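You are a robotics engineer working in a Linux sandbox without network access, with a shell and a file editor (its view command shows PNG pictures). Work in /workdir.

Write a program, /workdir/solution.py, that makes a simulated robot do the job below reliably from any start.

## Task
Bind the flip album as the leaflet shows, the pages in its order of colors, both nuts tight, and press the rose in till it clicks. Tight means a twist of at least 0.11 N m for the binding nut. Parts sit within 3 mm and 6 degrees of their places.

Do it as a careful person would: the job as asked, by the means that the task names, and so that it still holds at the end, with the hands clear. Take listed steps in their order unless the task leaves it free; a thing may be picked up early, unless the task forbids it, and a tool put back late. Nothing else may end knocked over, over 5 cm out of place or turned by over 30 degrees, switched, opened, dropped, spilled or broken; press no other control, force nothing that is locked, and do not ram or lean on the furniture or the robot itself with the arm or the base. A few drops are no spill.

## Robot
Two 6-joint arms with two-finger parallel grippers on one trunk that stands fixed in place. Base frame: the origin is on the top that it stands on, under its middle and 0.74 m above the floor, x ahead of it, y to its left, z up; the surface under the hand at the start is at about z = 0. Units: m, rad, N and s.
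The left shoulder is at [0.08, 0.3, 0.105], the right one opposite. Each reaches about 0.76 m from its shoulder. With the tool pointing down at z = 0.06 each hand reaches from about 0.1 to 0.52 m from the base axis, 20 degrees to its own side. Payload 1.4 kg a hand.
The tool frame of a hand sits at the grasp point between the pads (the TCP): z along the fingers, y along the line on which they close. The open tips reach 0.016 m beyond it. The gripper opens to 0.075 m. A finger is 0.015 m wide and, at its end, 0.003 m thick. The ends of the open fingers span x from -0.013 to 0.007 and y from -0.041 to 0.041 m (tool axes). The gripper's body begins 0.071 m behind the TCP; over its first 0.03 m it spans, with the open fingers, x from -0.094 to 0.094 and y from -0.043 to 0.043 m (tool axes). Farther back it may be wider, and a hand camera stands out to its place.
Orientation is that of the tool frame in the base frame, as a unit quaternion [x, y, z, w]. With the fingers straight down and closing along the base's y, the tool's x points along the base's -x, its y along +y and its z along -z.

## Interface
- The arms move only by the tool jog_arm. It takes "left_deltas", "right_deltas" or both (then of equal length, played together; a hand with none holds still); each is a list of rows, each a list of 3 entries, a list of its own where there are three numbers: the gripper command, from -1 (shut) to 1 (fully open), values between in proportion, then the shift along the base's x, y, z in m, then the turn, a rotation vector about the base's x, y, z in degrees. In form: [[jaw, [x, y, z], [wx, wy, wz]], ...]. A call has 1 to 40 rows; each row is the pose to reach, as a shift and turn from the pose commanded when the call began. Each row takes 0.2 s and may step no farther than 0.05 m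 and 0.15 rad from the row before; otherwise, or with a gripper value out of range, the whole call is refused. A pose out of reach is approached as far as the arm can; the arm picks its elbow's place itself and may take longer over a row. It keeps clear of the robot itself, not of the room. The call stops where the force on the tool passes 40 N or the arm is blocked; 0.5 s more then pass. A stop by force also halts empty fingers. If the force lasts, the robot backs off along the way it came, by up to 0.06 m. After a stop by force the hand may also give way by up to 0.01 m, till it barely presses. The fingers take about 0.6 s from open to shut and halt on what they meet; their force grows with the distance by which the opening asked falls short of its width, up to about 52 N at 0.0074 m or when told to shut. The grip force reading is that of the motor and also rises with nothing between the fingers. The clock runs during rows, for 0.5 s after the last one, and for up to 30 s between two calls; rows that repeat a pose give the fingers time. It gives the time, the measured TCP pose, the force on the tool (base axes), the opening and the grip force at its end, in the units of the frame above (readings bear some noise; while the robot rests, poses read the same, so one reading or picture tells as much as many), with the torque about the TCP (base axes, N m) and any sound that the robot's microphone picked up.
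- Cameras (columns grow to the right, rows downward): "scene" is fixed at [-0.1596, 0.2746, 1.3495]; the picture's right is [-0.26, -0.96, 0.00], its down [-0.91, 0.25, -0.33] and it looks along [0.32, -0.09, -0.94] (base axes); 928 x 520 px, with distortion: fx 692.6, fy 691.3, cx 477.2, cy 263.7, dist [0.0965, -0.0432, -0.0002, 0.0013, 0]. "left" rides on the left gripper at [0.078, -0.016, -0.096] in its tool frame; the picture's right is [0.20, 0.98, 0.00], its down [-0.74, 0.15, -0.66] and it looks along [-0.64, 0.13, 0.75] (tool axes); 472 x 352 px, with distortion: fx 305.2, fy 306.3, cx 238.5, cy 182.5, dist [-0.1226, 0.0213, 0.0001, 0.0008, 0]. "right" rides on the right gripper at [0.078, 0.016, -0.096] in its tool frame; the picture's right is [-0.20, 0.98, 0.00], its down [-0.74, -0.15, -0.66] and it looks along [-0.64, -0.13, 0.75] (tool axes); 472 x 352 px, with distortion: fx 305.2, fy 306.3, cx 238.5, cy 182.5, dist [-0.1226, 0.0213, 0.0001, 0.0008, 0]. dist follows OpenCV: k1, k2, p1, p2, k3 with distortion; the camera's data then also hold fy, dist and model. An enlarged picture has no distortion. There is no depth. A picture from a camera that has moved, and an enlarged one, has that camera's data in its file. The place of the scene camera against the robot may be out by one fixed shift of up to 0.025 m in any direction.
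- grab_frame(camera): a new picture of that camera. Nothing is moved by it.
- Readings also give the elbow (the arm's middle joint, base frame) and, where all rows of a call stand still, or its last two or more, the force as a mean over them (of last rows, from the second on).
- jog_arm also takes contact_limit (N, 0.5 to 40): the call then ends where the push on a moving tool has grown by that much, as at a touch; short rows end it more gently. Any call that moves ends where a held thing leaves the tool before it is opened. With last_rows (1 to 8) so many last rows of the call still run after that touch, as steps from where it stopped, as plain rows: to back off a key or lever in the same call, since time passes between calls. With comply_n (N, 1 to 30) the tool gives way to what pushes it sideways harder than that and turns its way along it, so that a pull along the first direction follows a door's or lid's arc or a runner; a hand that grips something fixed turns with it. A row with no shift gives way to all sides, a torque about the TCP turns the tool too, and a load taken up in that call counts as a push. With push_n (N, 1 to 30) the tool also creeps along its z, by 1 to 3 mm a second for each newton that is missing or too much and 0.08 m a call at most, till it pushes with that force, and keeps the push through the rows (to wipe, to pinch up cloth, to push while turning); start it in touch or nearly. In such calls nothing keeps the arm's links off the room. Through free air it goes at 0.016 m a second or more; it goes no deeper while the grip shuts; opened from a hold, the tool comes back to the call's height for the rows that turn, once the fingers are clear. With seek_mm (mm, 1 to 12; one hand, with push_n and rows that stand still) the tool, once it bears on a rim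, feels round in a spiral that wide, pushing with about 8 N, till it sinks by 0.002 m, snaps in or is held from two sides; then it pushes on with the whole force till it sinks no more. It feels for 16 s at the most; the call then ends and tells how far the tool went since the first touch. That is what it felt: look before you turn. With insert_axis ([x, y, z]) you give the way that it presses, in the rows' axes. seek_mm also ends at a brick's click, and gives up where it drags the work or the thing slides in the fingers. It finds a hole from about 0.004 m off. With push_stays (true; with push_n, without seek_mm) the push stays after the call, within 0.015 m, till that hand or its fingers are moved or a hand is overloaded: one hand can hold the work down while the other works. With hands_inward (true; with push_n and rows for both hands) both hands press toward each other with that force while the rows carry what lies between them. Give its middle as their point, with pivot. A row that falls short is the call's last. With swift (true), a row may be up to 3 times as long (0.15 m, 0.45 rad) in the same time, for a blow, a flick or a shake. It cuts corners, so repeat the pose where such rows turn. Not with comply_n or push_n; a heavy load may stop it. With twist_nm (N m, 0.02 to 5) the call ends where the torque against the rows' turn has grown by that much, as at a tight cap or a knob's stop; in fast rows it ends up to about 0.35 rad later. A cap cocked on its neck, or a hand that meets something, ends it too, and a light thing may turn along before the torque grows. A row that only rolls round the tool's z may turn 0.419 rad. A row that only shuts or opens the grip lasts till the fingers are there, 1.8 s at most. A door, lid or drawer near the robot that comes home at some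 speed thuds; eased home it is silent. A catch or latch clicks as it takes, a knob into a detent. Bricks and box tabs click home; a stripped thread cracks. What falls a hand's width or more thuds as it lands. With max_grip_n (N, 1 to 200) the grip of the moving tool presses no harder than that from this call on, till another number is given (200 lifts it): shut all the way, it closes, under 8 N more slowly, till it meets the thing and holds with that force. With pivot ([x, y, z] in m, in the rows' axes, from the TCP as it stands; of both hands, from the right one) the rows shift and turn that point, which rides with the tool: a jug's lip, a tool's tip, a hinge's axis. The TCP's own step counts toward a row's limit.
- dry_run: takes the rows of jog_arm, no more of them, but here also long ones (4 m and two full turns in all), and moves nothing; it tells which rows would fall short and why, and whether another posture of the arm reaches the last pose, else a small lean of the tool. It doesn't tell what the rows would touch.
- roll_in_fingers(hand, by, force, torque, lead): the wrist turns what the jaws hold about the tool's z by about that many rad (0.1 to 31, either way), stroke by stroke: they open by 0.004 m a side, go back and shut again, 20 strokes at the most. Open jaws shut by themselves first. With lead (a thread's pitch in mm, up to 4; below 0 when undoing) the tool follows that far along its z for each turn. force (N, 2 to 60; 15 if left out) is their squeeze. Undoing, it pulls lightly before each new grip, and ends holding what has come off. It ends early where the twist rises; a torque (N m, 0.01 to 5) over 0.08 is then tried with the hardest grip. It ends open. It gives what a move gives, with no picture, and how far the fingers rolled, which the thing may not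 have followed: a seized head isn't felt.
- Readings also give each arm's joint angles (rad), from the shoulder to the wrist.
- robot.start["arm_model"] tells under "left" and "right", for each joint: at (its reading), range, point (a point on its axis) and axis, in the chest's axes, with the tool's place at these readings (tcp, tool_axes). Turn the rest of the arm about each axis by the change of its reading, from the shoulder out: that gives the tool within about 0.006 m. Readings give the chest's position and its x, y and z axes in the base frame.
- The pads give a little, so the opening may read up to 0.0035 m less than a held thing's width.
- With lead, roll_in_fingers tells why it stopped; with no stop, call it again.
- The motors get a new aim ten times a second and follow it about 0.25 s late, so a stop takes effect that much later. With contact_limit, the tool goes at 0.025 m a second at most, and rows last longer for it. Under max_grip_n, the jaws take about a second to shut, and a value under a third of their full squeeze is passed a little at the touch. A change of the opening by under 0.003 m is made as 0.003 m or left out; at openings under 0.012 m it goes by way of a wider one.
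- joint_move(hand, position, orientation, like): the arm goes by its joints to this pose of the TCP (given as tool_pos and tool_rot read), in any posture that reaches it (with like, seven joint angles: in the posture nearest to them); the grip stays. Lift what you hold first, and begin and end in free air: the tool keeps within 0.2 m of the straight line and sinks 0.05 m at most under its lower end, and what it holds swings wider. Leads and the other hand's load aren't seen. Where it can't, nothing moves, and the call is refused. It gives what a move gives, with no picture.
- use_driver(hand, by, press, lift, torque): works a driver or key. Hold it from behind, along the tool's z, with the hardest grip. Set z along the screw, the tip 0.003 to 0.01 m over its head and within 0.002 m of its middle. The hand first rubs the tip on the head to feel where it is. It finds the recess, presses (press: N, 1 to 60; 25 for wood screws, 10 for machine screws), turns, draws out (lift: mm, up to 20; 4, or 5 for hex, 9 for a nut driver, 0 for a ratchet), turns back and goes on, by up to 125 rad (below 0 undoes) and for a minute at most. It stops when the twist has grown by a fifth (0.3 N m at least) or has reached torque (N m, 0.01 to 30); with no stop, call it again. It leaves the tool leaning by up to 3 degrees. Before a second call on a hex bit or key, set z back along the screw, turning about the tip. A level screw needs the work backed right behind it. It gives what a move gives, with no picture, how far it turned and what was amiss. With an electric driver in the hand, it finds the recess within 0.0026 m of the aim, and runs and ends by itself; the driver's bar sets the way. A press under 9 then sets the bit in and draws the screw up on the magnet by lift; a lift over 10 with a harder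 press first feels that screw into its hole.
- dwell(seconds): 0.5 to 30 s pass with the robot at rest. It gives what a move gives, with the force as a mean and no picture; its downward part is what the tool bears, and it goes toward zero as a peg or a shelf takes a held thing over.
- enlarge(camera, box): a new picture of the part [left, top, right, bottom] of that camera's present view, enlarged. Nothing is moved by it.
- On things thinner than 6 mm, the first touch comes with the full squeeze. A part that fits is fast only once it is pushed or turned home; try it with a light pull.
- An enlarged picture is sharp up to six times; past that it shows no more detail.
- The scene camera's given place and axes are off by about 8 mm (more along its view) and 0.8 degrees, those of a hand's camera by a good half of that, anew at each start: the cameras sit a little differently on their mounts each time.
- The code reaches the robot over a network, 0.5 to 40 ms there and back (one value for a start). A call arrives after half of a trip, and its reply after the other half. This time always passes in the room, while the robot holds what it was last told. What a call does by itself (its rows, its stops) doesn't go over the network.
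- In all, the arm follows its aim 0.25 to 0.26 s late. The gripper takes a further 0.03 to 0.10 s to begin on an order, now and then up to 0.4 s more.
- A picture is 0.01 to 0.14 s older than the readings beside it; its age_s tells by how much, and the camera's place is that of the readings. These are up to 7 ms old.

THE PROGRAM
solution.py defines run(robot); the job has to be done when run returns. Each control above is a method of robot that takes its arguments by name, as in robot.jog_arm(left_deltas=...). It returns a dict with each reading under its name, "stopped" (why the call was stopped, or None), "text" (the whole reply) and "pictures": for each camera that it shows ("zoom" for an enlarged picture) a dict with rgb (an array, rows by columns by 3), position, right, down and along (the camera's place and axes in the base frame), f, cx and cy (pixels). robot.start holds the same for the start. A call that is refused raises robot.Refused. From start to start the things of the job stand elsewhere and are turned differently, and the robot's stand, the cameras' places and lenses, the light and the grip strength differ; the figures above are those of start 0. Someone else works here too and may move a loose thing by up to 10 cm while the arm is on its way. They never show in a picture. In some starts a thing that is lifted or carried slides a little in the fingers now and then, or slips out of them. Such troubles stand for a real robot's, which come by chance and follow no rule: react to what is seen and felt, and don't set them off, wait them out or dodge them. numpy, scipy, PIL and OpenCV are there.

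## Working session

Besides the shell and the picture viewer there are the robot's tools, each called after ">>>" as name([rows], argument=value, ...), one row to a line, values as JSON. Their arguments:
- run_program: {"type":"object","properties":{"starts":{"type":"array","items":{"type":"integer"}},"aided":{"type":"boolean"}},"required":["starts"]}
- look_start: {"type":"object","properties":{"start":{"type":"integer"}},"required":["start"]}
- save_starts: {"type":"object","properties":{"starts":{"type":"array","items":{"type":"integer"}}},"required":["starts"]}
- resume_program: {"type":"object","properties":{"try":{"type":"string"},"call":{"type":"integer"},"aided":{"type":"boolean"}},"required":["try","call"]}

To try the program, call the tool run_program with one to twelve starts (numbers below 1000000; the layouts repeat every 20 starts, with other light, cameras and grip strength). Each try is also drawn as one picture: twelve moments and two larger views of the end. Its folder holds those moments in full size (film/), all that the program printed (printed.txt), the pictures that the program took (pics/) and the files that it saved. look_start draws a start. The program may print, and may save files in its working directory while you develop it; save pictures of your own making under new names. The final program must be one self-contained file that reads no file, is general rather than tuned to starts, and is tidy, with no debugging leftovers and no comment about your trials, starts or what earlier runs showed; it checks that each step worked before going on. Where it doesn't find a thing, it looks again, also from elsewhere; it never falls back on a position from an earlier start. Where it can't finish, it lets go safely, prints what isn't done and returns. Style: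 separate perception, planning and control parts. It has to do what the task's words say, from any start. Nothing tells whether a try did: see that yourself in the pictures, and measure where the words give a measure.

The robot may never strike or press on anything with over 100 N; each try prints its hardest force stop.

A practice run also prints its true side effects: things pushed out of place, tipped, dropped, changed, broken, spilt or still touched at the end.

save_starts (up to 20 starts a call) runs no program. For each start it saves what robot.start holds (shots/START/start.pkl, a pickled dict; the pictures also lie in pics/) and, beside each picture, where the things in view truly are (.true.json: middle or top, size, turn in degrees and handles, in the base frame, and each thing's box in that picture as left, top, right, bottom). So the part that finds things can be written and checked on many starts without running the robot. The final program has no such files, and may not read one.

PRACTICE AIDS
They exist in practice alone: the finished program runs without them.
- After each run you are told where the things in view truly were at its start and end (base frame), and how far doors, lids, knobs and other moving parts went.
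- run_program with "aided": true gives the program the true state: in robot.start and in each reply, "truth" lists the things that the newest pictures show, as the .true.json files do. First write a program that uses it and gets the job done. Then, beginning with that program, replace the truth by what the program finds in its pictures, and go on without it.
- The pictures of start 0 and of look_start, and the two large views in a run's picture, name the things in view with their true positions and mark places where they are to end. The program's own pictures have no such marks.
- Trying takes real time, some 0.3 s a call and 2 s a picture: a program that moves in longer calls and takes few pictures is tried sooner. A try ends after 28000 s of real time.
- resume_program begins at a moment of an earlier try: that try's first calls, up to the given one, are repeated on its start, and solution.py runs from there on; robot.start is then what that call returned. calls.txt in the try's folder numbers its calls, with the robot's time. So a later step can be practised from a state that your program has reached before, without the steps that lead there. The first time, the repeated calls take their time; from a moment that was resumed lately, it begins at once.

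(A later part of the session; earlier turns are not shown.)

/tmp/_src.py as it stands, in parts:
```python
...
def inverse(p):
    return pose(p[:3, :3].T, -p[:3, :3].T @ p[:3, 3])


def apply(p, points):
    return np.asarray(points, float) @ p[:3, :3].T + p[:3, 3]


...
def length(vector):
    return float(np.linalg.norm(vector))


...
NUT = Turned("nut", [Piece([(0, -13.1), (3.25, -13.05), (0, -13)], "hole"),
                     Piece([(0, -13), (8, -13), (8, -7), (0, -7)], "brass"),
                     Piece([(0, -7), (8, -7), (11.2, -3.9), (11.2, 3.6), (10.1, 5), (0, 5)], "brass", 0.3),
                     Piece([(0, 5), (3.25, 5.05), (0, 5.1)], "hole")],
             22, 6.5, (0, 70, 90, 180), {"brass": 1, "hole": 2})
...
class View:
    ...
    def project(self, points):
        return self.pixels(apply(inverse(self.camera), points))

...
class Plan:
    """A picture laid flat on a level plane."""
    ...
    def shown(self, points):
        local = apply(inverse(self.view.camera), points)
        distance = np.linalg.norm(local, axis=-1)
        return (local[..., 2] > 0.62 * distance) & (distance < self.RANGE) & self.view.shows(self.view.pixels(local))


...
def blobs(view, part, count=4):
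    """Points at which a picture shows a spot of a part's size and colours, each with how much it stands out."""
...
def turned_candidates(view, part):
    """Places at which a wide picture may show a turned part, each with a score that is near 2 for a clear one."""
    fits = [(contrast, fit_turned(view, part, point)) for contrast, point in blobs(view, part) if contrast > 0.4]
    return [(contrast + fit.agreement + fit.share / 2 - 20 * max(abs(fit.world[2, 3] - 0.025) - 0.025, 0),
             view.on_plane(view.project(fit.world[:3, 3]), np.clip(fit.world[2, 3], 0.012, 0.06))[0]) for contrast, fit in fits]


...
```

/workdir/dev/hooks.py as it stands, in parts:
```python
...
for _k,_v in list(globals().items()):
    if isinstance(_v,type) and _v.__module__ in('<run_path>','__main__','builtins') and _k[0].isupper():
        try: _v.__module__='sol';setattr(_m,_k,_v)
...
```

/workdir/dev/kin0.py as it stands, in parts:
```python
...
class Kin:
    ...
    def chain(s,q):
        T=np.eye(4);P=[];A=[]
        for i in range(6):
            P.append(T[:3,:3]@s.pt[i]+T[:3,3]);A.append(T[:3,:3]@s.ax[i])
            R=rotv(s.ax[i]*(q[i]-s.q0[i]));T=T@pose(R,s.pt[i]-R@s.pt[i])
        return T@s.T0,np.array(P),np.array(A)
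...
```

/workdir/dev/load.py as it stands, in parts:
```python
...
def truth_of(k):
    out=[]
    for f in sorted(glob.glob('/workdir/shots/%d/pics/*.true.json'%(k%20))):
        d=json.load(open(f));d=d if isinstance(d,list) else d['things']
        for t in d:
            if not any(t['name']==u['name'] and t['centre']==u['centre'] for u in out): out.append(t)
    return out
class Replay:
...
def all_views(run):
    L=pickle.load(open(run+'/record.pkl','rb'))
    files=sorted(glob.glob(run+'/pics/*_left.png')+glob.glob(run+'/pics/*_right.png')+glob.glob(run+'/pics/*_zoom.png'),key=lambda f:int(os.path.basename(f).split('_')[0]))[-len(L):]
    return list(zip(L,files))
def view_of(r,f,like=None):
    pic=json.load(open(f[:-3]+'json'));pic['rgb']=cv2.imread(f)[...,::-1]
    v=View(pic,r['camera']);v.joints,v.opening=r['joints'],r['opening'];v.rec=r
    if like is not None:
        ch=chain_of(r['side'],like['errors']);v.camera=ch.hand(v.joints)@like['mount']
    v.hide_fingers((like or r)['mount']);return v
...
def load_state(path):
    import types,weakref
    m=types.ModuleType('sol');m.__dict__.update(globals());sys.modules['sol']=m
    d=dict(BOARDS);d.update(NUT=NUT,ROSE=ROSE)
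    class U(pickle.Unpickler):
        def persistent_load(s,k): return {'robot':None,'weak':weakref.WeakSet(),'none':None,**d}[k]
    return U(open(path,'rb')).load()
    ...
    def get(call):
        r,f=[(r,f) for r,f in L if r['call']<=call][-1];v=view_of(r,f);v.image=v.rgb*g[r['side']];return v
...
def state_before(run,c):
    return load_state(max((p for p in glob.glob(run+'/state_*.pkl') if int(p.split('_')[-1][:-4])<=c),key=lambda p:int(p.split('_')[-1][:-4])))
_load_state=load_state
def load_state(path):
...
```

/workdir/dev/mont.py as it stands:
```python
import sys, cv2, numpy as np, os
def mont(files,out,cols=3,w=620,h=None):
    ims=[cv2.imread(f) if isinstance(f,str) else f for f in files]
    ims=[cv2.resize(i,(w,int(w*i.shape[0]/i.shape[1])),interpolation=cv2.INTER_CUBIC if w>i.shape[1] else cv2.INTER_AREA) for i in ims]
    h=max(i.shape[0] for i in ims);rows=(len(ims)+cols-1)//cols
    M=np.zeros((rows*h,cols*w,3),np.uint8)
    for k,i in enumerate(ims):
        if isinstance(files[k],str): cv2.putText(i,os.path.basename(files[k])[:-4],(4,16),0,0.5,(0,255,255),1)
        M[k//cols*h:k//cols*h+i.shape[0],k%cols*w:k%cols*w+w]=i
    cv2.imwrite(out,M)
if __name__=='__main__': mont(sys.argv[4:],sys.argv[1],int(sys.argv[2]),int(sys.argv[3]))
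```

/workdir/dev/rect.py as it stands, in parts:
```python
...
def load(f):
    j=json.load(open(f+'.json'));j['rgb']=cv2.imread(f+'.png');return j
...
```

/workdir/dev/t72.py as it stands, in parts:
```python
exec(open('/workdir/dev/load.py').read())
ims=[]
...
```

>>> run_program(starts=[324,344,364,340,346,351,354,355,358,349], aided=true)

```text
start 324: the program ran to its end; ended at 236 s after 192 calls; force stops 0; side effects: none; picture: runs/075_start324/film.png
truly, at the start (base frame, m): back cover middle [0.142, 0.178, 0.03], turned 19.0 degrees; spacer strip middle [0.439, 0.256, 0.017], turned -1.0 degrees; album page middle [0.339, -0.017, 0.019], turned -91.0 degrees; spacer strip middle [0.439, 0.213, 0.017], turned -1.0 degrees; album page middle [0.261, 0.355, 0.019], turned -91.0 degrees; spacer strip middle [0.438, 0.17, 0.017], turned -1.0 degrees; album page middle [0.425, -0.019, 0.019], turned -91.0 degrees; spacer strip middle [0.437, 0.127, 0.017], turned -1.0 degrees; album page middle [0.433, 0.351, 0.019], turned -91.0 degrees; spacer strip middle [0.436, 0.084, 0.017], turned -1.0 degrees; album page middle [0.253, -0.015, 0.017], turned -91.0 degrees; front cover middle [0.347, 0.357, 0.017], turned -91.0 degrees; paper rose middle [0.359, 0.364, 0.029], turned 99.0 degrees; page rest middle [0.347, 0.357, 0.011], turned -91.0 degrees; spacer rest middle [0.438, 0.17, 0.011], turned -91.0 degrees; project board middle [0.478, 0.169, 0.003], turned -91.0 degrees
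truly, at the end (base frame, m): back cover middle [0.142, 0.178, 0.03], turned 19.0 degrees; spacer strip middle [0.439, 0.256, 0.017], turned -1.0 degrees; album page middle [0.339, -0.017, 0.019], turned -91.0 degrees; spacer strip middle [0.439, 0.213, 0.017], turned -1.0 degrees; album page middle [0.261, 0.355, 0.019], turned -91.0 degrees; spacer strip middle [0.438, 0.17, 0.017], turned -1.0 degrees; album page middle [0.425, -0.019, 0.019], turned -91.0 degrees; spacer strip middle [0.437, 0.127, 0.017], turned -1.0 degrees; album page middle [0.433, 0.351, 0.019], turned -91.0 degrees; spacer strip middle [0.436, 0.084, 0.017], turned -1.0 degrees; album page middle [0.253, -0.015, 0.017], turned -91.0 degrees; front cover middle [0.347, 0.357, 0.017], turned -91.0 degrees; paper rose middle [0.359, 0.364, 0.029], turned 99.0 degrees; page rest middle [0.347, 0.357, 0.011], turned -91.0 degrees; spacer rest middle [0.438, 0.17, 0.011], turned -91.0 degrees; project board middle [0.478, 0.169, 0.003], turned -91.0 degrees
SURVEYED

start 344: the program ran to its end; ended at 155 s after 110 calls; force stops 0; side effects: none; picture: runs/075_start344/film.png
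truly, at the start (base frame, m): back cover middle [0.142, 0.178, 0.03], turned 19.0 degrees; spacer strip middle [0.439, 0.256, 0.017], turned -1.0 degrees; album page middle [0.339, -0.017, 0.019], turned -91.0 degrees; spacer strip middle [0.439, 0.213, 0.017], turned -1.0 degrees; album page middle [0.261, 0.355, 0.019], turned -91.0 degrees; spacer strip middle [0.438, 0.17, 0.017], turned -1.0 degrees; album page middle [0.425, -0.019, 0.019], turned -91.0 degrees; spacer strip middle [0.437, 0.127, 0.017], turned -1.0 degrees; album page middle [0.433, 0.351, 0.019], turned -91.0 degrees; spacer strip middle [0.436, 0.084, 0.017], turned -1.0 degrees; album page middle [0.253, -0.015, 0.017], turned -91.0 degrees; front cover middle [0.347, 0.357, 0.017], turned -91.0 degrees; binding nut middle [0.105, -0.169, 0.009], turned 59.0 degrees; binding nut middle [0.285, -0.121, 0.015], turned 119.0 degrees; paper rose middle [0.359, 0.364, 0.029], turned 99.0 degrees; page rest middle [0.347, 0.357, 0.011], turned -91.0 degrees
truly, at the end (base frame, m): back cover middle [0.142, 0.178, 0.03], turned 19.0 degrees; spacer strip middle [0.439, 0.256, 0.017], turned -1.0 degrees; album page middle [0.339, -0.017, 0.019], turned -91.0 degrees; spacer strip middle [0.439, 0.213, 0.017], turned -1.0 degrees; album page middle [0.261, 0.355, 0.019], turned -91.0 degrees; spacer strip middle [0.438, 0.17, 0.017], turned -1.0 degrees; album page middle [0.425, -0.019, 0.019], turned -91.0 degrees; spacer strip middle [0.437, 0.127, 0.017], turned -1.0 degrees; album page middle [0.433, 0.351, 0.019], turned -91.0 degrees; spacer strip middle [0.436, 0.084, 0.017], turned -1.0 degrees; album page middle [0.253, -0.015, 0.017], turned -91.0 degrees; front cover middle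 [0.347, 0.357, 0.017], turned -91.0 degrees; binding nut middle [0.105, -0.169, 0.009], turned 59.0 degrees; binding nut middle [0.285, -0.121, 0.015], turned 119.0 degrees; paper rose middle [0.359, 0.364, 0.029], turned 99.0 degrees; page rest middle [0.347, 0.357, 0.011], turned -91.0 degrees
SURVEYED

start 364: the program ran to its end; ended at 328 s after 295 calls; force stops 0; side effects: none; picture: runs/075_start364/film.png
truly, at the start (base frame, m): back cover middle [0.142, 0.178, 0.03], turned 19.0 degrees; spacer strip middle [0.439, 0.256, 0.017], turned -1.0 degrees; album page middle [0.339, -0.017, 0.019], turned -91.0 degrees; spacer strip middle [0.439, 0.213, 0.017], turned -1.0 degrees; album page middle [0.261, 0.355, 0.019], turned -91.0 degrees; spacer strip middle [0.438, 0.17, 0.017], turned -1.0 degrees; album page middle [0.425, -0.019, 0.019], turned -91.0 degrees; spacer strip middle [0.437, 0.127, 0.017], turned -1.0 degrees; album page middle [0.433, 0.351, 0.019], turned -91.0 degrees; spacer strip middle [0.436, 0.084, 0.017], turned -1.0 degrees; album page middle [0.253, -0.015, 0.017], turned -91.0 degrees; front cover middle [0.347, 0.357, 0.017], turned -91.0 degrees; binding nut middle [0.105, -0.169, 0.009], turned 59.0 degrees; binding nut middle [0.285, -0.121, 0.015], turned 119.0 degrees; paper rose middle [0.359, 0.364, 0.029], turned 99.0 degrees; page rest middle [0.347, 0.357, 0.011], turned -91.0 degrees
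truly, at the end (base frame, m): back cover middle [0.142, 0.178, 0.03], turned 19.0 degrees; spacer strip middle [0.439, 0.256, 0.017], turned -1.0 degrees; album page middle [0.339, -0.017, 0.019], turned -91.0 degrees; spacer strip middle [0.439, 0.213, 0.017], turned -1.0 degrees; album page middle [0.261, 0.355, 0.019], turned -91.0 degrees; spacer strip middle [0.438, 0.17, 0.017], turned -1.0 degrees; album page middle [0.425, -0.019, 0.019], turned -91.0 degrees; spacer strip middle [0.437, 0.127, 0.017], turned -1.0 degrees; album page middle [0.433, 0.351, 0.019], turned -91.0 degrees; spacer strip middle [0.436, 0.084, 0.017], turned -1.0 degrees; album page middle [0.253, -0.015, 0.017], turned -91.0 degrees; front cover middle [0.347, 0.357, 0.017], turned -91.0 degrees; binding nut middle [0.105, -0.169, 0.009], turned 59.0 degrees; binding nut middle [0.285, -0.121, 0.015], turned 119.0 degrees; paper rose middle [0.359, 0.364, 0.029], turned 99.0 degrees; page rest middle [0.347, 0.357, 0.011], turned -91.0 degrees
SURVEYED

start 340: the program ran to its end; ended at 133 s after 94 calls; force stops 0; side effects: none; picture: runs/075_start340/film.png
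truly, at the start (base frame, m): back cover middle [0.164, 0.191, 0.031], turned 152.0 degrees; spacer strip middle [0.435, 0.306, 0.017], turned 0.0 degrees; album page middle [0.34, 0.031, 0.019], turned -90.0 degrees; spacer strip middle [0.435, 0.263, 0.017], turned 0.0 degrees; album page middle [0.254, 0.401, 0.019], turned -90.0 degrees; spacer strip middle [0.435, 0.22, 0.017], turned 0.0 degrees; album page middle [0.426, 0.031, 0.019], turned -90.0 degrees; spacer strip middle [0.435, 0.177, 0.017], turned 0.0 degrees; album page middle [0.426, 0.401, 0.019], turned -90.0 degrees; spacer strip middle [0.435, 0.134, 0.017], turned 0.0 degrees; album page middle [0.254, 0.031, 0.017], turned -90.0 degrees; front cover middle [0.34, 0.405, 0.017], turned -90.0 degrees; binding nut middle [0.365, -0.126, 0.015], turned -45.0 degrees; binding nut middle [0.336, -0.183, 0.01], turned 19.0 degrees; paper rose middle [0.207, 0.57, 0.016], turned 97.0 degrees; spacer rest middle [0.435, 0.22, 0.011], turned -90.0 degrees
truly, at the end (base frame, m): back cover middle [0.164, 0.191, 0.031], turned 152.0 degrees; spacer strip middle [0.435, 0.306, 0.017], turned 0.0 degrees; album page middle [0.34, 0.031, 0.019], turned -90.0 degrees; spacer strip middle [0.435, 0.263, 0.017], turned 0.0 degrees; album page middle [0.254, 0.401, 0.019], turned -90.0 degrees; spacer strip middle [0.435, 0.22, 0.017], turned 0.0 degrees; album page middle [0.426, 0.031, 0.019], turned -90.0 degrees; spacer strip middle [0.435, 0.177, 0.017], turned 0.0 degrees; album page middle [0.426, 0.401, 0.019], turned -90.0 degrees; spacer strip middle [0.435, 0.134, 0.017], turned 0.0 degrees; album page middle [0.254, 0.031, 0.017], turned -90.0 degrees; front cover middle [0.34, 0.405,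 0.017], turned -90.0 degrees; binding nut middle [0.365, -0.126, 0.015], turned -45.0 degrees; binding nut middle [0.336, -0.183, 0.01], turned 19.0 degrees; paper rose middle [0.207, 0.57, 0.016], turned 97.0 degrees; spacer rest middle [0.435, 0.22, 0.011], turned -90.0 degrees
SURVEYED

start 346: the program ran to its end; ended at 133 s after 97 calls; force stops 0; side effects: none; picture: runs/075_start346/film.png
truly, at the start (base frame, m): back cover middle [0.162, 0.193, 0.031], turned -153.0 degrees; spacer strip middle [0.432, 0.257, 0.017], turned 0.0 degrees; album page middle [0.338, -0.018, 0.019], turned -90.0 degrees; spacer strip middle [0.432, 0.214, 0.017], turned 0.0 degrees; album page middle [0.25, 0.352, 0.019], turned -90.0 degrees; spacer strip middle [0.432, 0.171, 0.017], turned 0.0 degrees; album page middle [0.424, -0.018, 0.019], turned -90.0 degrees; spacer strip middle [0.432, 0.128, 0.017], turned 0.0 degrees; album page middle [0.422, 0.352, 0.019], turned -90.0 degrees; spacer strip middle [0.432, 0.085, 0.017], turned 0.0 degrees; album page middle [0.252, -0.018, 0.017], turned -90.0 degrees; front cover middle [0.336, 0.356, 0.017], turned -90.0 degrees; binding nut middle [0.225, -0.243, 0.011], turned -28.0 degrees; binding nut middle [0.353, -0.21, 0.015], turned 174.0 degrees; paper rose middle [0.34, 0.455, 0.016], turned -116.0 degrees; page rest middle [0.336, 0.356, 0.011], turned -90.0 degrees
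truly, at the end (base frame, m): back cover middle [0.162, 0.193, 0.031], turned -153.0 degrees; album page middle [0.338, -0.018, 0.019], turned -90.0 degrees; album page middle [0.25, 0.352, 0.019], turned -90.0 degrees; spacer strip middle [0.432, 0.171, 0.017], turned 0.0 degrees; album page middle [0.424, -0.018, 0.019], turned -90.0 degrees; spacer strip middle [0.432, 0.128, 0.017], turned 0.0 degrees; album page middle [0.422, 0.352, 0.019], turned -90.0 degrees; spacer strip middle [0.432, 0.085, 0.017], turned 0.0 degrees; album page middle [0.252, -0.018, 0.017], turned -90.0 degrees; front cover middle [0.336, 0.356, 0.017], turned -90.0 degrees; binding nut middle [0.225, -0.243, 0.011], turned -28.0 degrees; binding nut middle [0.353, -0.21, 0.015], turned 174.0 degrees; paper rose middle [0.34, 0.455, 0.016], turned -116.0 degrees; page rest middle [0.336, 0.356, 0.011], turned -90.0 degrees; spacer rest middle [0.432, 0.171, 0.011], turned -90.0 degrees; project board middle [0.472, 0.172, 0.003], turned -90.0 degrees
SURVEYED

start 351: the program ran to its end; ended at 131 s after 99 calls; force stops 0; side effects: none; picture: runs/075_start351/film.png
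truly, at the start (base frame, m): back cover middle [0.176, 0.191, 0.031], turned -28.0 degrees; spacer strip middle [0.446, 0.251, 0.017], turned -1.0 degrees; album page middle [0.345, -0.021, 0.019], turned -91.0 degrees; spacer strip middle [0.445, 0.208, 0.017], turned -1.0 degrees; album page middle [0.268, 0.351, 0.019], turned -91.0 degrees; spacer strip middle [0.444, 0.165, 0.017], turned -1.0 degrees; album page middle [0.431, -0.023, 0.019], turned -91.0 degrees; spacer strip middle [0.443, 0.122, 0.017], turned -1.0 degrees; album page middle [0.44, 0.346, 0.019], turned -91.0 degrees; spacer strip middle [0.442, 0.079, 0.017], turned -1.0 degrees; album page middle [0.259, -0.019, 0.017], turned -91.0 degrees; front cover middle [0.354, 0.353, 0.017], turned -91.0 degrees; binding nut middle [0.28, -0.2, 0.015], turned -23.0 degrees; binding nut middle [0.201, -0.19, 0.015], turned 76.0 degrees; paper rose middle [0.218, 0.46, 0.016], turned -35.0 degrees; page rest middle [0.354, 0.353, 0.011], turned -91.0 degrees
truly, at the end (base frame, m): back cover middle [0.176, 0.191, 0.031], turned -28.0 degrees; spacer strip middle [0.446, 0.251, 0.017], turned -1.0 degrees; album page middle [0.345, -0.021, 0.019], turned -91.0 degrees; spacer strip middle [0.445, 0.208, 0.017], turned -1.0 degrees; album page middle [0.268, 0.351, 0.019], turned -91.0 degrees; spacer strip middle [0.444, 0.165, 0.017], turned -1.0 degrees; album page middle [0.431, -0.023, 0.019], turned -91.0 degrees; spacer strip middle [0.443, 0.122, 0.017], turned -1.0 degrees; album page middle [0.44, 0.346, 0.019], turned -91.0 degrees; spacer strip middle [0.442, 0.079, 0.017], turned -1.0 degrees; album page middle [0.259, -0.019, 0.017], turned -91.0 degrees; front cover middle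 [0.354, 0.353, 0.017], turned -91.0 degrees; binding nut middle [0.28, -0.2, 0.015], turned -23.0 degrees; binding nut middle [0.201, -0.19, 0.015], turned 76.0 degrees; paper rose middle [0.218, 0.46, 0.016], turned -35.0 degrees; page rest middle [0.354, 0.353, 0.011], turned -91.0 degrees
SURVEYED

start 354: the program ran to its end; ended at 135 s after 94 calls; force stops 0; side effects: none; picture: runs/075_start354/film.png
truly, at the start (base frame, m): back cover middle [0.134, 0.131, 0.027], turned 106.0 degrees; spacer strip middle [0.435, 0.156, 0.017], turned 0.0 degrees; album page middle [0.34, -0.119, 0.019], turned -90.0 degrees; spacer strip middle [0.435, 0.113, 0.017], turned 0.0 degrees; album page middle [0.254, 0.251, 0.019], turned -90.0 degrees; spacer strip middle [0.435, 0.07, 0.017], turned 0.0 degrees; album page middle [0.426, -0.119, 0.019], turned -90.0 degrees; spacer strip middle [0.435, 0.027, 0.017], turned 0.0 degrees; album page middle [0.426, 0.251, 0.019], turned -90.0 degrees; spacer strip middle [0.435, -0.016, 0.017], turned 0.0 degrees; album page middle [0.254, -0.119, 0.017], turned -90.0 degrees; front cover middle [0.34, 0.255, 0.017], turned -90.0 degrees; binding nut middle [0.182, -0.182, 0.009], turned -157.0 degrees; binding nut middle [0.515, -0.34, 0.011], turned -168.0 degrees; paper rose middle [0.336, 0.399, 0.016], turned -123.0 degrees; page rest middle [0.34, 0.255, 0.011], turned -90.0 degrees
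truly, at the end (base frame, m): back cover middle [0.134, 0.131, 0.027], turned 106.0 degrees; spacer strip middle [0.435, 0.156, 0.017], turned 0.0 degrees; album page middle [0.34, -0.119, 0.019], turned -90.0 degrees; spacer strip middle [0.435, 0.113, 0.017], turned 0.0 degrees; album page middle [0.254, 0.251, 0.019], turned -90.0 degrees; spacer strip middle [0.435, 0.07, 0.017], turned 0.0 degrees; album page middle [0.426, -0.119, 0.019], turned -90.0 degrees; spacer strip middle [0.435, 0.027, 0.017], turned 0.0 degrees; album page middle [0.426, 0.251, 0.019], turned -90.0 degrees; spacer strip middle [0.435, -0.016, 0.017], turned 0.0 degrees; album page middle [0.254, -0.119, 0.017], turned -90.0 degrees; front cover middle [0.34, 0.255, 0.017], turned -90.0 degrees; binding nut middle [0.182, -0.182, 0.009], turned -157.0 degrees; binding nut middle [0.515, -0.34, 0.011], turned -168.0 degrees; paper rose middle [0.336, 0.399, 0.016], turned -123.0 degrees; page rest middle [0.34, 0.255, 0.011], turned -90.0 degrees
SURVEYED

start 355: the program ran to its end; ended at 140 s after 94 calls; force stops 0; side effects: none; picture: runs/075_start355/film.png
truly, at the start (base frame, m): back cover middle [0.222, 0.134, 0.033], turned 149.0 degrees; spacer strip middle [0.39, 0.207, 0.017], turned 1.0 degrees; album page middle [0.299, -0.07, 0.019], turned -89.0 degrees; spacer strip middle [0.39, 0.164, 0.017], turned 1.0 degrees; album page middle [0.207, 0.299, 0.019], turned -89.0 degrees; spacer strip middle [0.391, 0.121, 0.017], turned 1.0 degrees; album page middle [0.385, -0.069, 0.019], turned -89.0 degrees; spacer strip middle [0.392, 0.078, 0.017], turned 1.0 degrees; album page middle [0.379, 0.301, 0.019], turned -89.0 degrees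; spacer strip middle [0.392, 0.035, 0.017], turned 1.0 degrees; album page middle [0.213, -0.071, 0.017], turned -89.0 degrees; front cover middle [0.293, 0.304, 0.017], turned -89.0 degrees; binding nut middle [0.337, -0.177, 0.015], turned 13.0 degrees; paper rose middle [0.303, 0.418, 0.016], turned 142.0 degrees; page rest middle [0.293, 0.304, 0.011], turned -89.0 degrees; spacer rest middle [0.391, 0.121, 0.011], turned -89.0 degrees
truly, at the end (base frame, m): back cover middle [0.222, 0.134, 0.033], turned 149.0 degrees; spacer strip middle [0.39, 0.207, 0.017], turned 1.0 degrees; album page middle [0.299, -0.07, 0.019], turned -89.0 degrees; spacer strip middle [0.39, 0.164, 0.017], turned 1.0 degrees; album page middle [0.207, 0.299, 0.019], turned -89.0 degrees; spacer strip middle [0.391, 0.121, 0.017], turned 1.0 degrees; album page middle [0.385, -0.069, 0.019], turned -89.0 degrees; spacer strip middle [0.392, 0.078, 0.017], turned 1.0 degrees; album page middle [0.379, 0.301, 0.019], turned -89.0 degrees; spacer strip middle [0.392, 0.035, 0.017], turned 1.0 degrees; album page middle [0.213, -0.071, 0.017], turned -89.0 degrees; front cover middle [0.293, 0.304, 0.017], turned -89.0 degrees; binding nut middle [0.337, -0.177, 0.015], turned 13.0 degrees; paper rose middle [0.303, 0.418, 0.016], turned 142.0 degrees; page rest middle [0.293, 0.304, 0.011], turned -89.0 degrees; spacer rest middle [0.391, 0.121, 0.011], turned -89.0 degrees
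SURVEYED

start 358: the program ran to its end; ended at 151 s after 111 calls; force stops 0; side effects: none; picture: runs/075_start358/film.png
truly, at the start (base frame, m): back cover middle [0.193, 0.064, 0.033], turned -11.0 degrees; spacer strip middle [0.385, 0.206, 0.017], turned 0.0 degrees; album page middle [0.29, -0.069, 0.019], turned -90.0 degrees; spacer strip middle [0.385, 0.163, 0.017], turned 0.0 degrees; album page middle [0.204, 0.301, 0.019], turned -90.0 degrees; spacer strip middle [0.385, 0.12, 0.017], turned 0.0 degrees; album page middle [0.376, -0.069, 0.019], turned -90.0 degrees; spacer strip middle [0.385, 0.077, 0.017], turned 0.0 degrees; album page middle [0.376, 0.301, 0.019], turned -90.0 degrees; spacer strip middle [0.385, 0.034, 0.017], turned 0.0 degrees; album page middle [0.204, -0.069, 0.017], turned -90.0 degrees; front cover middle [0.29, 0.305, 0.017], turned -90.0 degrees; binding nut middle [0.088, -0.106, 0.009], turned -121.0 degrees; binding nut middle [0.402, -0.269, 0.015], turned -54.0 degrees; page rest middle [0.29, 0.305, 0.011], turned -90.0 degrees; spacer rest middle [0.385, 0.12, 0.011], turned -90.0 degrees
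truly, at the end (base frame, m): back cover middle [0.193, 0.064, 0.033], turned -11.0 degrees; spacer strip middle [0.385, 0.206, 0.017], turned 0.0 degrees; album page middle [0.29, -0.069, 0.019], turned -90.0 degrees; spacer strip middle [0.385, 0.163, 0.017], turned 0.0 degrees; album page middle [0.204, 0.301, 0.019], turned -90.0 degrees; spacer strip middle [0.385, 0.12, 0.017], turned 0.0 degrees; album page middle [0.376, -0.069, 0.019], turned -90.0 degrees; spacer strip middle [0.385, 0.077, 0.017], turned 0.0 degrees; album page middle [0.376, 0.301, 0.019], turned -90.0 degrees; spacer strip middle [0.385, 0.034, 0.017], turned 0.0 degrees; album page middle [0.204, -0.069, 0.017], turned -90.0 degrees; front cover middle [0.29, 0.305, 0.017], turned -90.0 degrees; binding nut middle [0.088, -0.106, 0.009], turned -121.0 degrees; binding nut middle [0.402, -0.269, 0.015], turned -54.0 degrees; paper rose middle [0.144, 0.35, 0.016], turned 129.0 degrees; page rest middle [0.29, 0.305, 0.011], turned -90.0 degrees
SURVEYED

start 349: the program ran to its end; ended at 160 s after 118 calls; force stops 0; side effects: none; picture: runs/075_start349/film.png
truly, at the start (base frame, m): back cover middle [0.265, 0.217, 0.033], turned -57.0 degrees; spacer strip middle [0.44, 0.301, 0.017], turned -1.0 degrees; album page middle [0.342, 0.027, 0.019], turned -91.0 degrees; spacer strip middle [0.44, 0.258, 0.017], turned -1.0 degrees; album page middle [0.26, 0.398, 0.019], turned -91.0 degrees; spacer strip middle [0.439, 0.215, 0.017], turned -1.0 degrees; album page middle [0.428, 0.026, 0.019], turned -91.0 degrees; spacer strip middle [0.439, 0.172, 0.017], turned -1.0 degrees; album page middle [0.432, 0.396, 0.019], turned -91.0 degrees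; spacer strip middle [0.438, 0.129, 0.017], turned -1.0 degrees; album page middle [0.256, 0.028, 0.017], turned -91.0 degrees; front cover middle [0.346, 0.401, 0.017], turned -91.0 degrees; binding nut middle [0.1, -0.025, 0.009], turned 0.0 degrees; paper rose middle [0.323, 0.648, 0.011], turned 58.0 degrees; spacer rest middle [0.439, 0.215, 0.011], turned -91.0 degrees; page rest middle [0.346, 0.401, 0.011], turned -91.0 degrees
truly, at the end (base frame, m): back cover middle [0.265, 0.217, 0.033], turned -57.0 degrees; spacer strip middle [0.44, 0.301, 0.017], turned -1.0 degrees; album page middle [0.342, 0.027, 0.019], turned -91.0 degrees; spacer strip middle [0.44, 0.258, 0.017], turned -1.0 degrees; album page middle [0.26, 0.398, 0.019], turned -91.0 degrees; spacer strip middle [0.439, 0.215, 0.017], turned -1.0 degrees; album page middle [0.428, 0.026, 0.019], turned -91.0 degrees; spacer strip middle [0.439, 0.172, 0.017], turned -1.0 degrees; album page middle [0.432, 0.396, 0.019], turned -91.0 degrees; spacer strip middle [0.438, 0.129, 0.017], turned -1.0 degrees; album page middle [0.256, 0.028, 0.017], turned -91.0 degrees; front cover middle [0.346, 0.401, 0.017], turned -91.0 degrees; binding nut middle [0.1, -0.025, 0.009], turned 0.0 degrees; paper rose middle [0.323, 0.648, 0.011], turned 58.0 degrees; spacer rest middle [0.439, 0.215, 0.011], turned -91.0 degrees; page rest middle [0.346, 0.401, 0.011], turned -91.0 degrees
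SURVEYED
```

```bash
cd /workdir; for s in 324 364 344; do echo == $s; grep -v "thing \| dry " runs/075_start$s/log.txt | cut -c1-330 | head -40; grep -c " dry " runs/075_start$s/log.txt; grep "thing \(back\|nut\|rose\)" runs/075_start$s/log.txt; done; grep -h glimpses runs/075_start3[45][0-35-9]/log.txt | cut -c1-250
```

```text
== 324
c73 glimpses yellow 0.6628 [0.2495 0.3608 0.009] 0.6229 [0.2532 0.3638 0.009] 0.524 [0.2545 0.3617 0.009] 0.3575 [0.2546 0.356 0.009] 0.3211 [0.2515 0.4268 0.009] 0.2478 [0.2495 0.2948 0.009] 0.2167 [0.2545 0.2957 0.009] 0.2136 [0.2532 0.4338 0.009]
c85 spotted yellow [0.2516 0.3612 0.0154] [0.8 -0.8 -90.5]
c85 glimpses back 0.5325 [0.3743 -0.0044 0.008] 0.5312 [0.3737 -0.0215 0.008] 0.4685 [0.3733 -0.015 0.008] 0.3836 [0.5811 0.1756 0.008] 0.3702 [0.3789 0.3682 0.008] 0.354 [0.3771 0.3596 0.008] 0.3537 [0.6077 0.0405 0.008] 0.3504 [0.3149 0.5922 0.008]
c166 spotted back [0.1364 0.1795 0.0034] [0.6 -2.5 19.8]
c172 close nut 0.9467 53 0.8389 [0.2833 -0.1143 0.0167] 1.003 3.577
c178 close nut 1 50 0.8119 [0.1029 -0.1666 0.0119] 0.493 -1.213
c184 close rose 0.865 40 0.6872 [0.351 0.3695 0.0274] 27.2 16.62
c184 == checkpoint surveyed
2
c184 thing back [0.1364 0.1795 0.0034] 2.538
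c184 thing nut [0.2821 -0.1151 0.0191] 0
c184 thing nut [0.1027 -0.167 0.0131] 0
c184 thing rose [0.3497 0.3689 0.0298] 27.2
== 364
c73 glimpses back 0.5527 [0.3754 -0.0207 0.008] 0.4289 [0.3743 -0.0156 0.008] 0.4176 [0.1375 0.1797 0.008] 0.3881 [0.6154 0.0413 0.008] 0.3534 [0.3795 0.3705 0.008] 0.3489 [0.1586 0.1361 0.008] 0.3428 [0.3754 0.0453 0.008] 0.3407 [0.3706 -0.0694 0.008]
c83 spotted back [0.1366 0.1805 0.0043] [0.5 -2.2 19.8]
c89 close nut 0.9655 52 0.8353 [0.2836 -0.1146 0.0185] 0.7258 5.432
c98 close nut 0.3726 18 0.3514 [0.3922 0.22 0.0055] 2.641 -7.839
c99 close nut 0.3935 20 0.3271 [0.3994 0.1258 0.0027] 69.35 -9.362
c103 close nut 0.3505 21 0.456 [0.3956 0.1784 0.0191] 96.38 7.533
c104 close nut 0.1702 13 0.4173 [0.4492 0.135 0.0204] 68.45 8.189
c108 close nut 0.3448 20 0.4503 [0.3742 0.0916 0.022] 69.03 9.836
c109 close nut 0.4333 22 0.2895 [0.3911 0.1394 0.0125] 76.67 0.7384
c116 close nut 0.5086 26 0.6383 [0.4297 0.1387 -0.012] 89.94 -23.2
c117 close nut 0.5754 32 0.3193 [0.4517 0.0972 0.0286] 101.4 16.92
c121 close nut 0.4562 23 0.3802 [0.3967 0.2695 0.0086] 69.17 -3.481
c122 close nut 0.4076 20 0.3718 [0.3967 0.1297 0.0074] 68.87 -4.793
c126 close nut 0.4278 21 0.3989 [0.3943 0.175 0.0045] 4.101 -9.069
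c127 close nut 0.4181 21 0.3963 [0.393 0.2202 0.0067] 4.149 -6.853
c131 close nut 0.3968 22 0.3529 [0.4821 0.2189 0.0013] 175.7 -4.4
c132 close nut 0.2509 14 0.4229 [0.399 0.2205 0.0114] 89.57 0.2009
c136 close nut 0.4211 22 0.3726 [0.3987 0.09 0.0188] 88.93 7.537
c140 close nut 0.5205 26 0.5526 [0.4476 0.0882 -0.0125] 89.93 -23.68
c141 close nut 0.5098 25 0.4095 [0.4601 0.1377 0.0175] 73.98 5.671
c211 close nut 0.3866 19 0.3599 [0.3908 0.1743 0.0052] 3.416 -8.245
c212 close nut 0.4287 23 0.3784 [0.475 0.1753 0.0063] 173.9 0.3017
c216 close nut 0.3028 15 0.4342 [0.3874 0.091 0.0206] 75.43 8.755
c217 close nut 0.1051 8 0.3827 [0.4494 0.0895 -0.0016] 87.79 -12.91
c221 close nut 0.6371 32 0.4813 [0.4079 0.0953 -0.0104] 86.06 -21.86
c243 close nut 0.6288 33 0.6429 [0.3791 0.2777 -0.0122] 70.97 -24.03
c282 close nut 0.9706 45 0.8467 [0.103 -0.1664 0.013] 0.9819 -0.1231
c288 close rose 0.8995 41 0.7057 [0.3516 0.3713 0.0274] 28.38 16.74
c288 == checkpoint surveyed
0
c288 thing back [0.1366 0.1805 0.0043] 2.268
c288 thing nut [0.2833 -0.1147 0.0191] 0
c288 thing nut [0.103 -0.1664 0.0131] 0
c288 thing rose [0.3503 0.3707 0.0297] 28.38
== 344
c73 glimpses back 0.5249 [0.3739 -0.0201 0.008] 0.4377 [0.3746 -0.0157 0.008] 0.3702 [0.3783 0.369 0.008] 0.3572 [0.1604 0.138 0.008] 0.3564 [0.3759 0.0459 0.008] 0.354 [0.3791 0.3619 0.008] 0.3517 [0.3323 0.597 0.008] 0.3488 [0.3288 0.5991 0.008]
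c86 spotted back [0.1371 0.1799 0.0041] [-0.4 -2.4 19.7]
c92 close nut 0.9222 51 0.8577 [0.284 -0.1145 0.0182] 0.682 5.065
c98 close nut 0.9706 48 0.8297 [0.1028 -0.1667 0.0137] 0.583 0.5685
c104 close rose 0.8643 41 0.6876 [0.3519 0.3715 0.0275] 27.28 16.74
c104 == checkpoint surveyed
0
c104 thing back [0.1371 0.1799 0.0041] 2.466
c104 thing nut [0.2835 -0.1148 0.0191] 0
c104 thing nut [0.1029 -0.1665 0.0131] 0
c104 thing rose [0.3508 0.3709 0.0298] 27.28
```

```bash
cd /workdir && cat > dev/t73.py <<'E'
exec(open('/workdir/dev/load.py').read())
run=sys.argv[1];L=all_views(run);job=load_state(max(glob.glob(run+'/state_*.pkl'),key=lambda p:int(p.split('_')[-1][:-4])))
arms={a.side:a for a in job.arms}
def V(r,f):
    a=arms[r['side']];v=view_of(r,f,dict(errors=a.chain.errors,mount=a.mount));v.image=v.rgb*a.gains;return v
views=[V(r,f) for r,f in L if r['call']<=73]
if __name__=='__main__':
    xs,ys=np.arange(-.05,.66,.004),np.arange(-.5,.76,.004);X,Y=np.meshgrid(xs,ys,indexing='ij');P=np.dstack([X,Y,X*0+.015])
    cov=np.zeros(X.shape);covb=np.zeros(X.shape)
    for v in views:
        pl=Plan(v,.015);s=pl.shown(P).astype(np.uint8)
        cov+=cv2.erode(s,cv2.getStructuringElement(cv2.MORPH_ELLIPSE,(11,11)));covb+=cv2.erode(s,cv2.getStructuringElement(cv2.MORPH_ELLIPSE,(25,25)))
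    ims=[]
    for c in (cov,covb):
        im=cv2.applyColorMap((np.clip(c,0,4)*63).astype(np.uint8),cv2.COLORMAP_VIRIDIS);im=cv2.resize(im,None,fx=3,fy=3,interpolation=cv2.INTER_NEAREST)
        px=lambda x,y:(int((y+.5)/.004*3),int((x+.05)/.004*3))
        for k in range(20):
            for t in truth_of(k):
                col={'binding nut':(0,128,255),'paper rose':(255,255,255),'back cover':(0,0,255)}.get(t['name'])
                if col: cv2.circle(im,px(*t['centre'][:2]),4,col,-1)
        for y in(-.3,0,.3): cv2.circle(im,px(.08 if y else 0,y),25,(0,0,0),2)
        ims.append(im[::-1,::-1].copy())
    cv2.imwrite('v/a.png',np.hstack(ims))
    pt=np.array(eval(sys.argv[2]));ims=[]
    for v in views:
        p=v.project(pt)
        if -40<p[0]<510 and -40<p[1]<390 and apply(inverse(v.camera),pt)[2]>0:
            im=v.rgb[...,::-1].copy();cv2.circle(im,tuple(p.astype(int)),22,(0,255,0),1);cv2.putText(im,'%d %s'%(v.rec['call'],[(round(s,2)) for s,q in turned_candidates(v,NUT) if length(q-pt)<.03]),(5,25),0,.7,(0,255,255),2);ims.append(im)
            print(v.rec['call'],length(v.camera[:3,3]-pt),[(round(s,2),q) for s,q in blobs(v,NUT)])
    mont(ims,'v/b.png',4,440)
E
python3 dev/t73.py runs/075_start364 "(0.103,-0.1664,0.013)"
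```

```text
9 0.3336290363941099 [(0.73, array([ 0.29, -0.12,  0.01])), (0.5, array([0.38, 0.09, 0.01])), (0.29, array([0.43, 0.09, 0.01])), (0.2, array([ 0.29, -0.04,  0.01]))]
12 0.4433316745430397 [(0.32, array([0.38, 0.02, 0.01])), (0.27, array([ 0.38, -0.04,  0.01])), (0.14, array([0.29, 0.02, 0.01])), (0.13, array([ 0.29, -0.04,  0.01]))]
17 0.4300748850188811 [(0.42, array([0.38, 0.22, 0.01])), (0.39, array([0.43, 0.22, 0.01])), (0.35, array([0.45, 0.22, 0.01])), (0.33, array([0.41, 0.22, 0.01]))]
22 0.5052374413806356 [(0.71, array([0.26, 0.32, 0.01])), (0.17, array([0.2 , 0.2 , 0.01])), (0.14, array([0.38, 0.33, 0.01])), (0.11, array([0.37, 0.27, 0.01]))]
68 0.21303982339612043 [(0.6, array([ 0.28, -0.11,  0.01])), (0.33, array([ 0.1 , -0.16,  0.01])), (0.11, array([ 0.3 , -0.04,  0.01]))]
```

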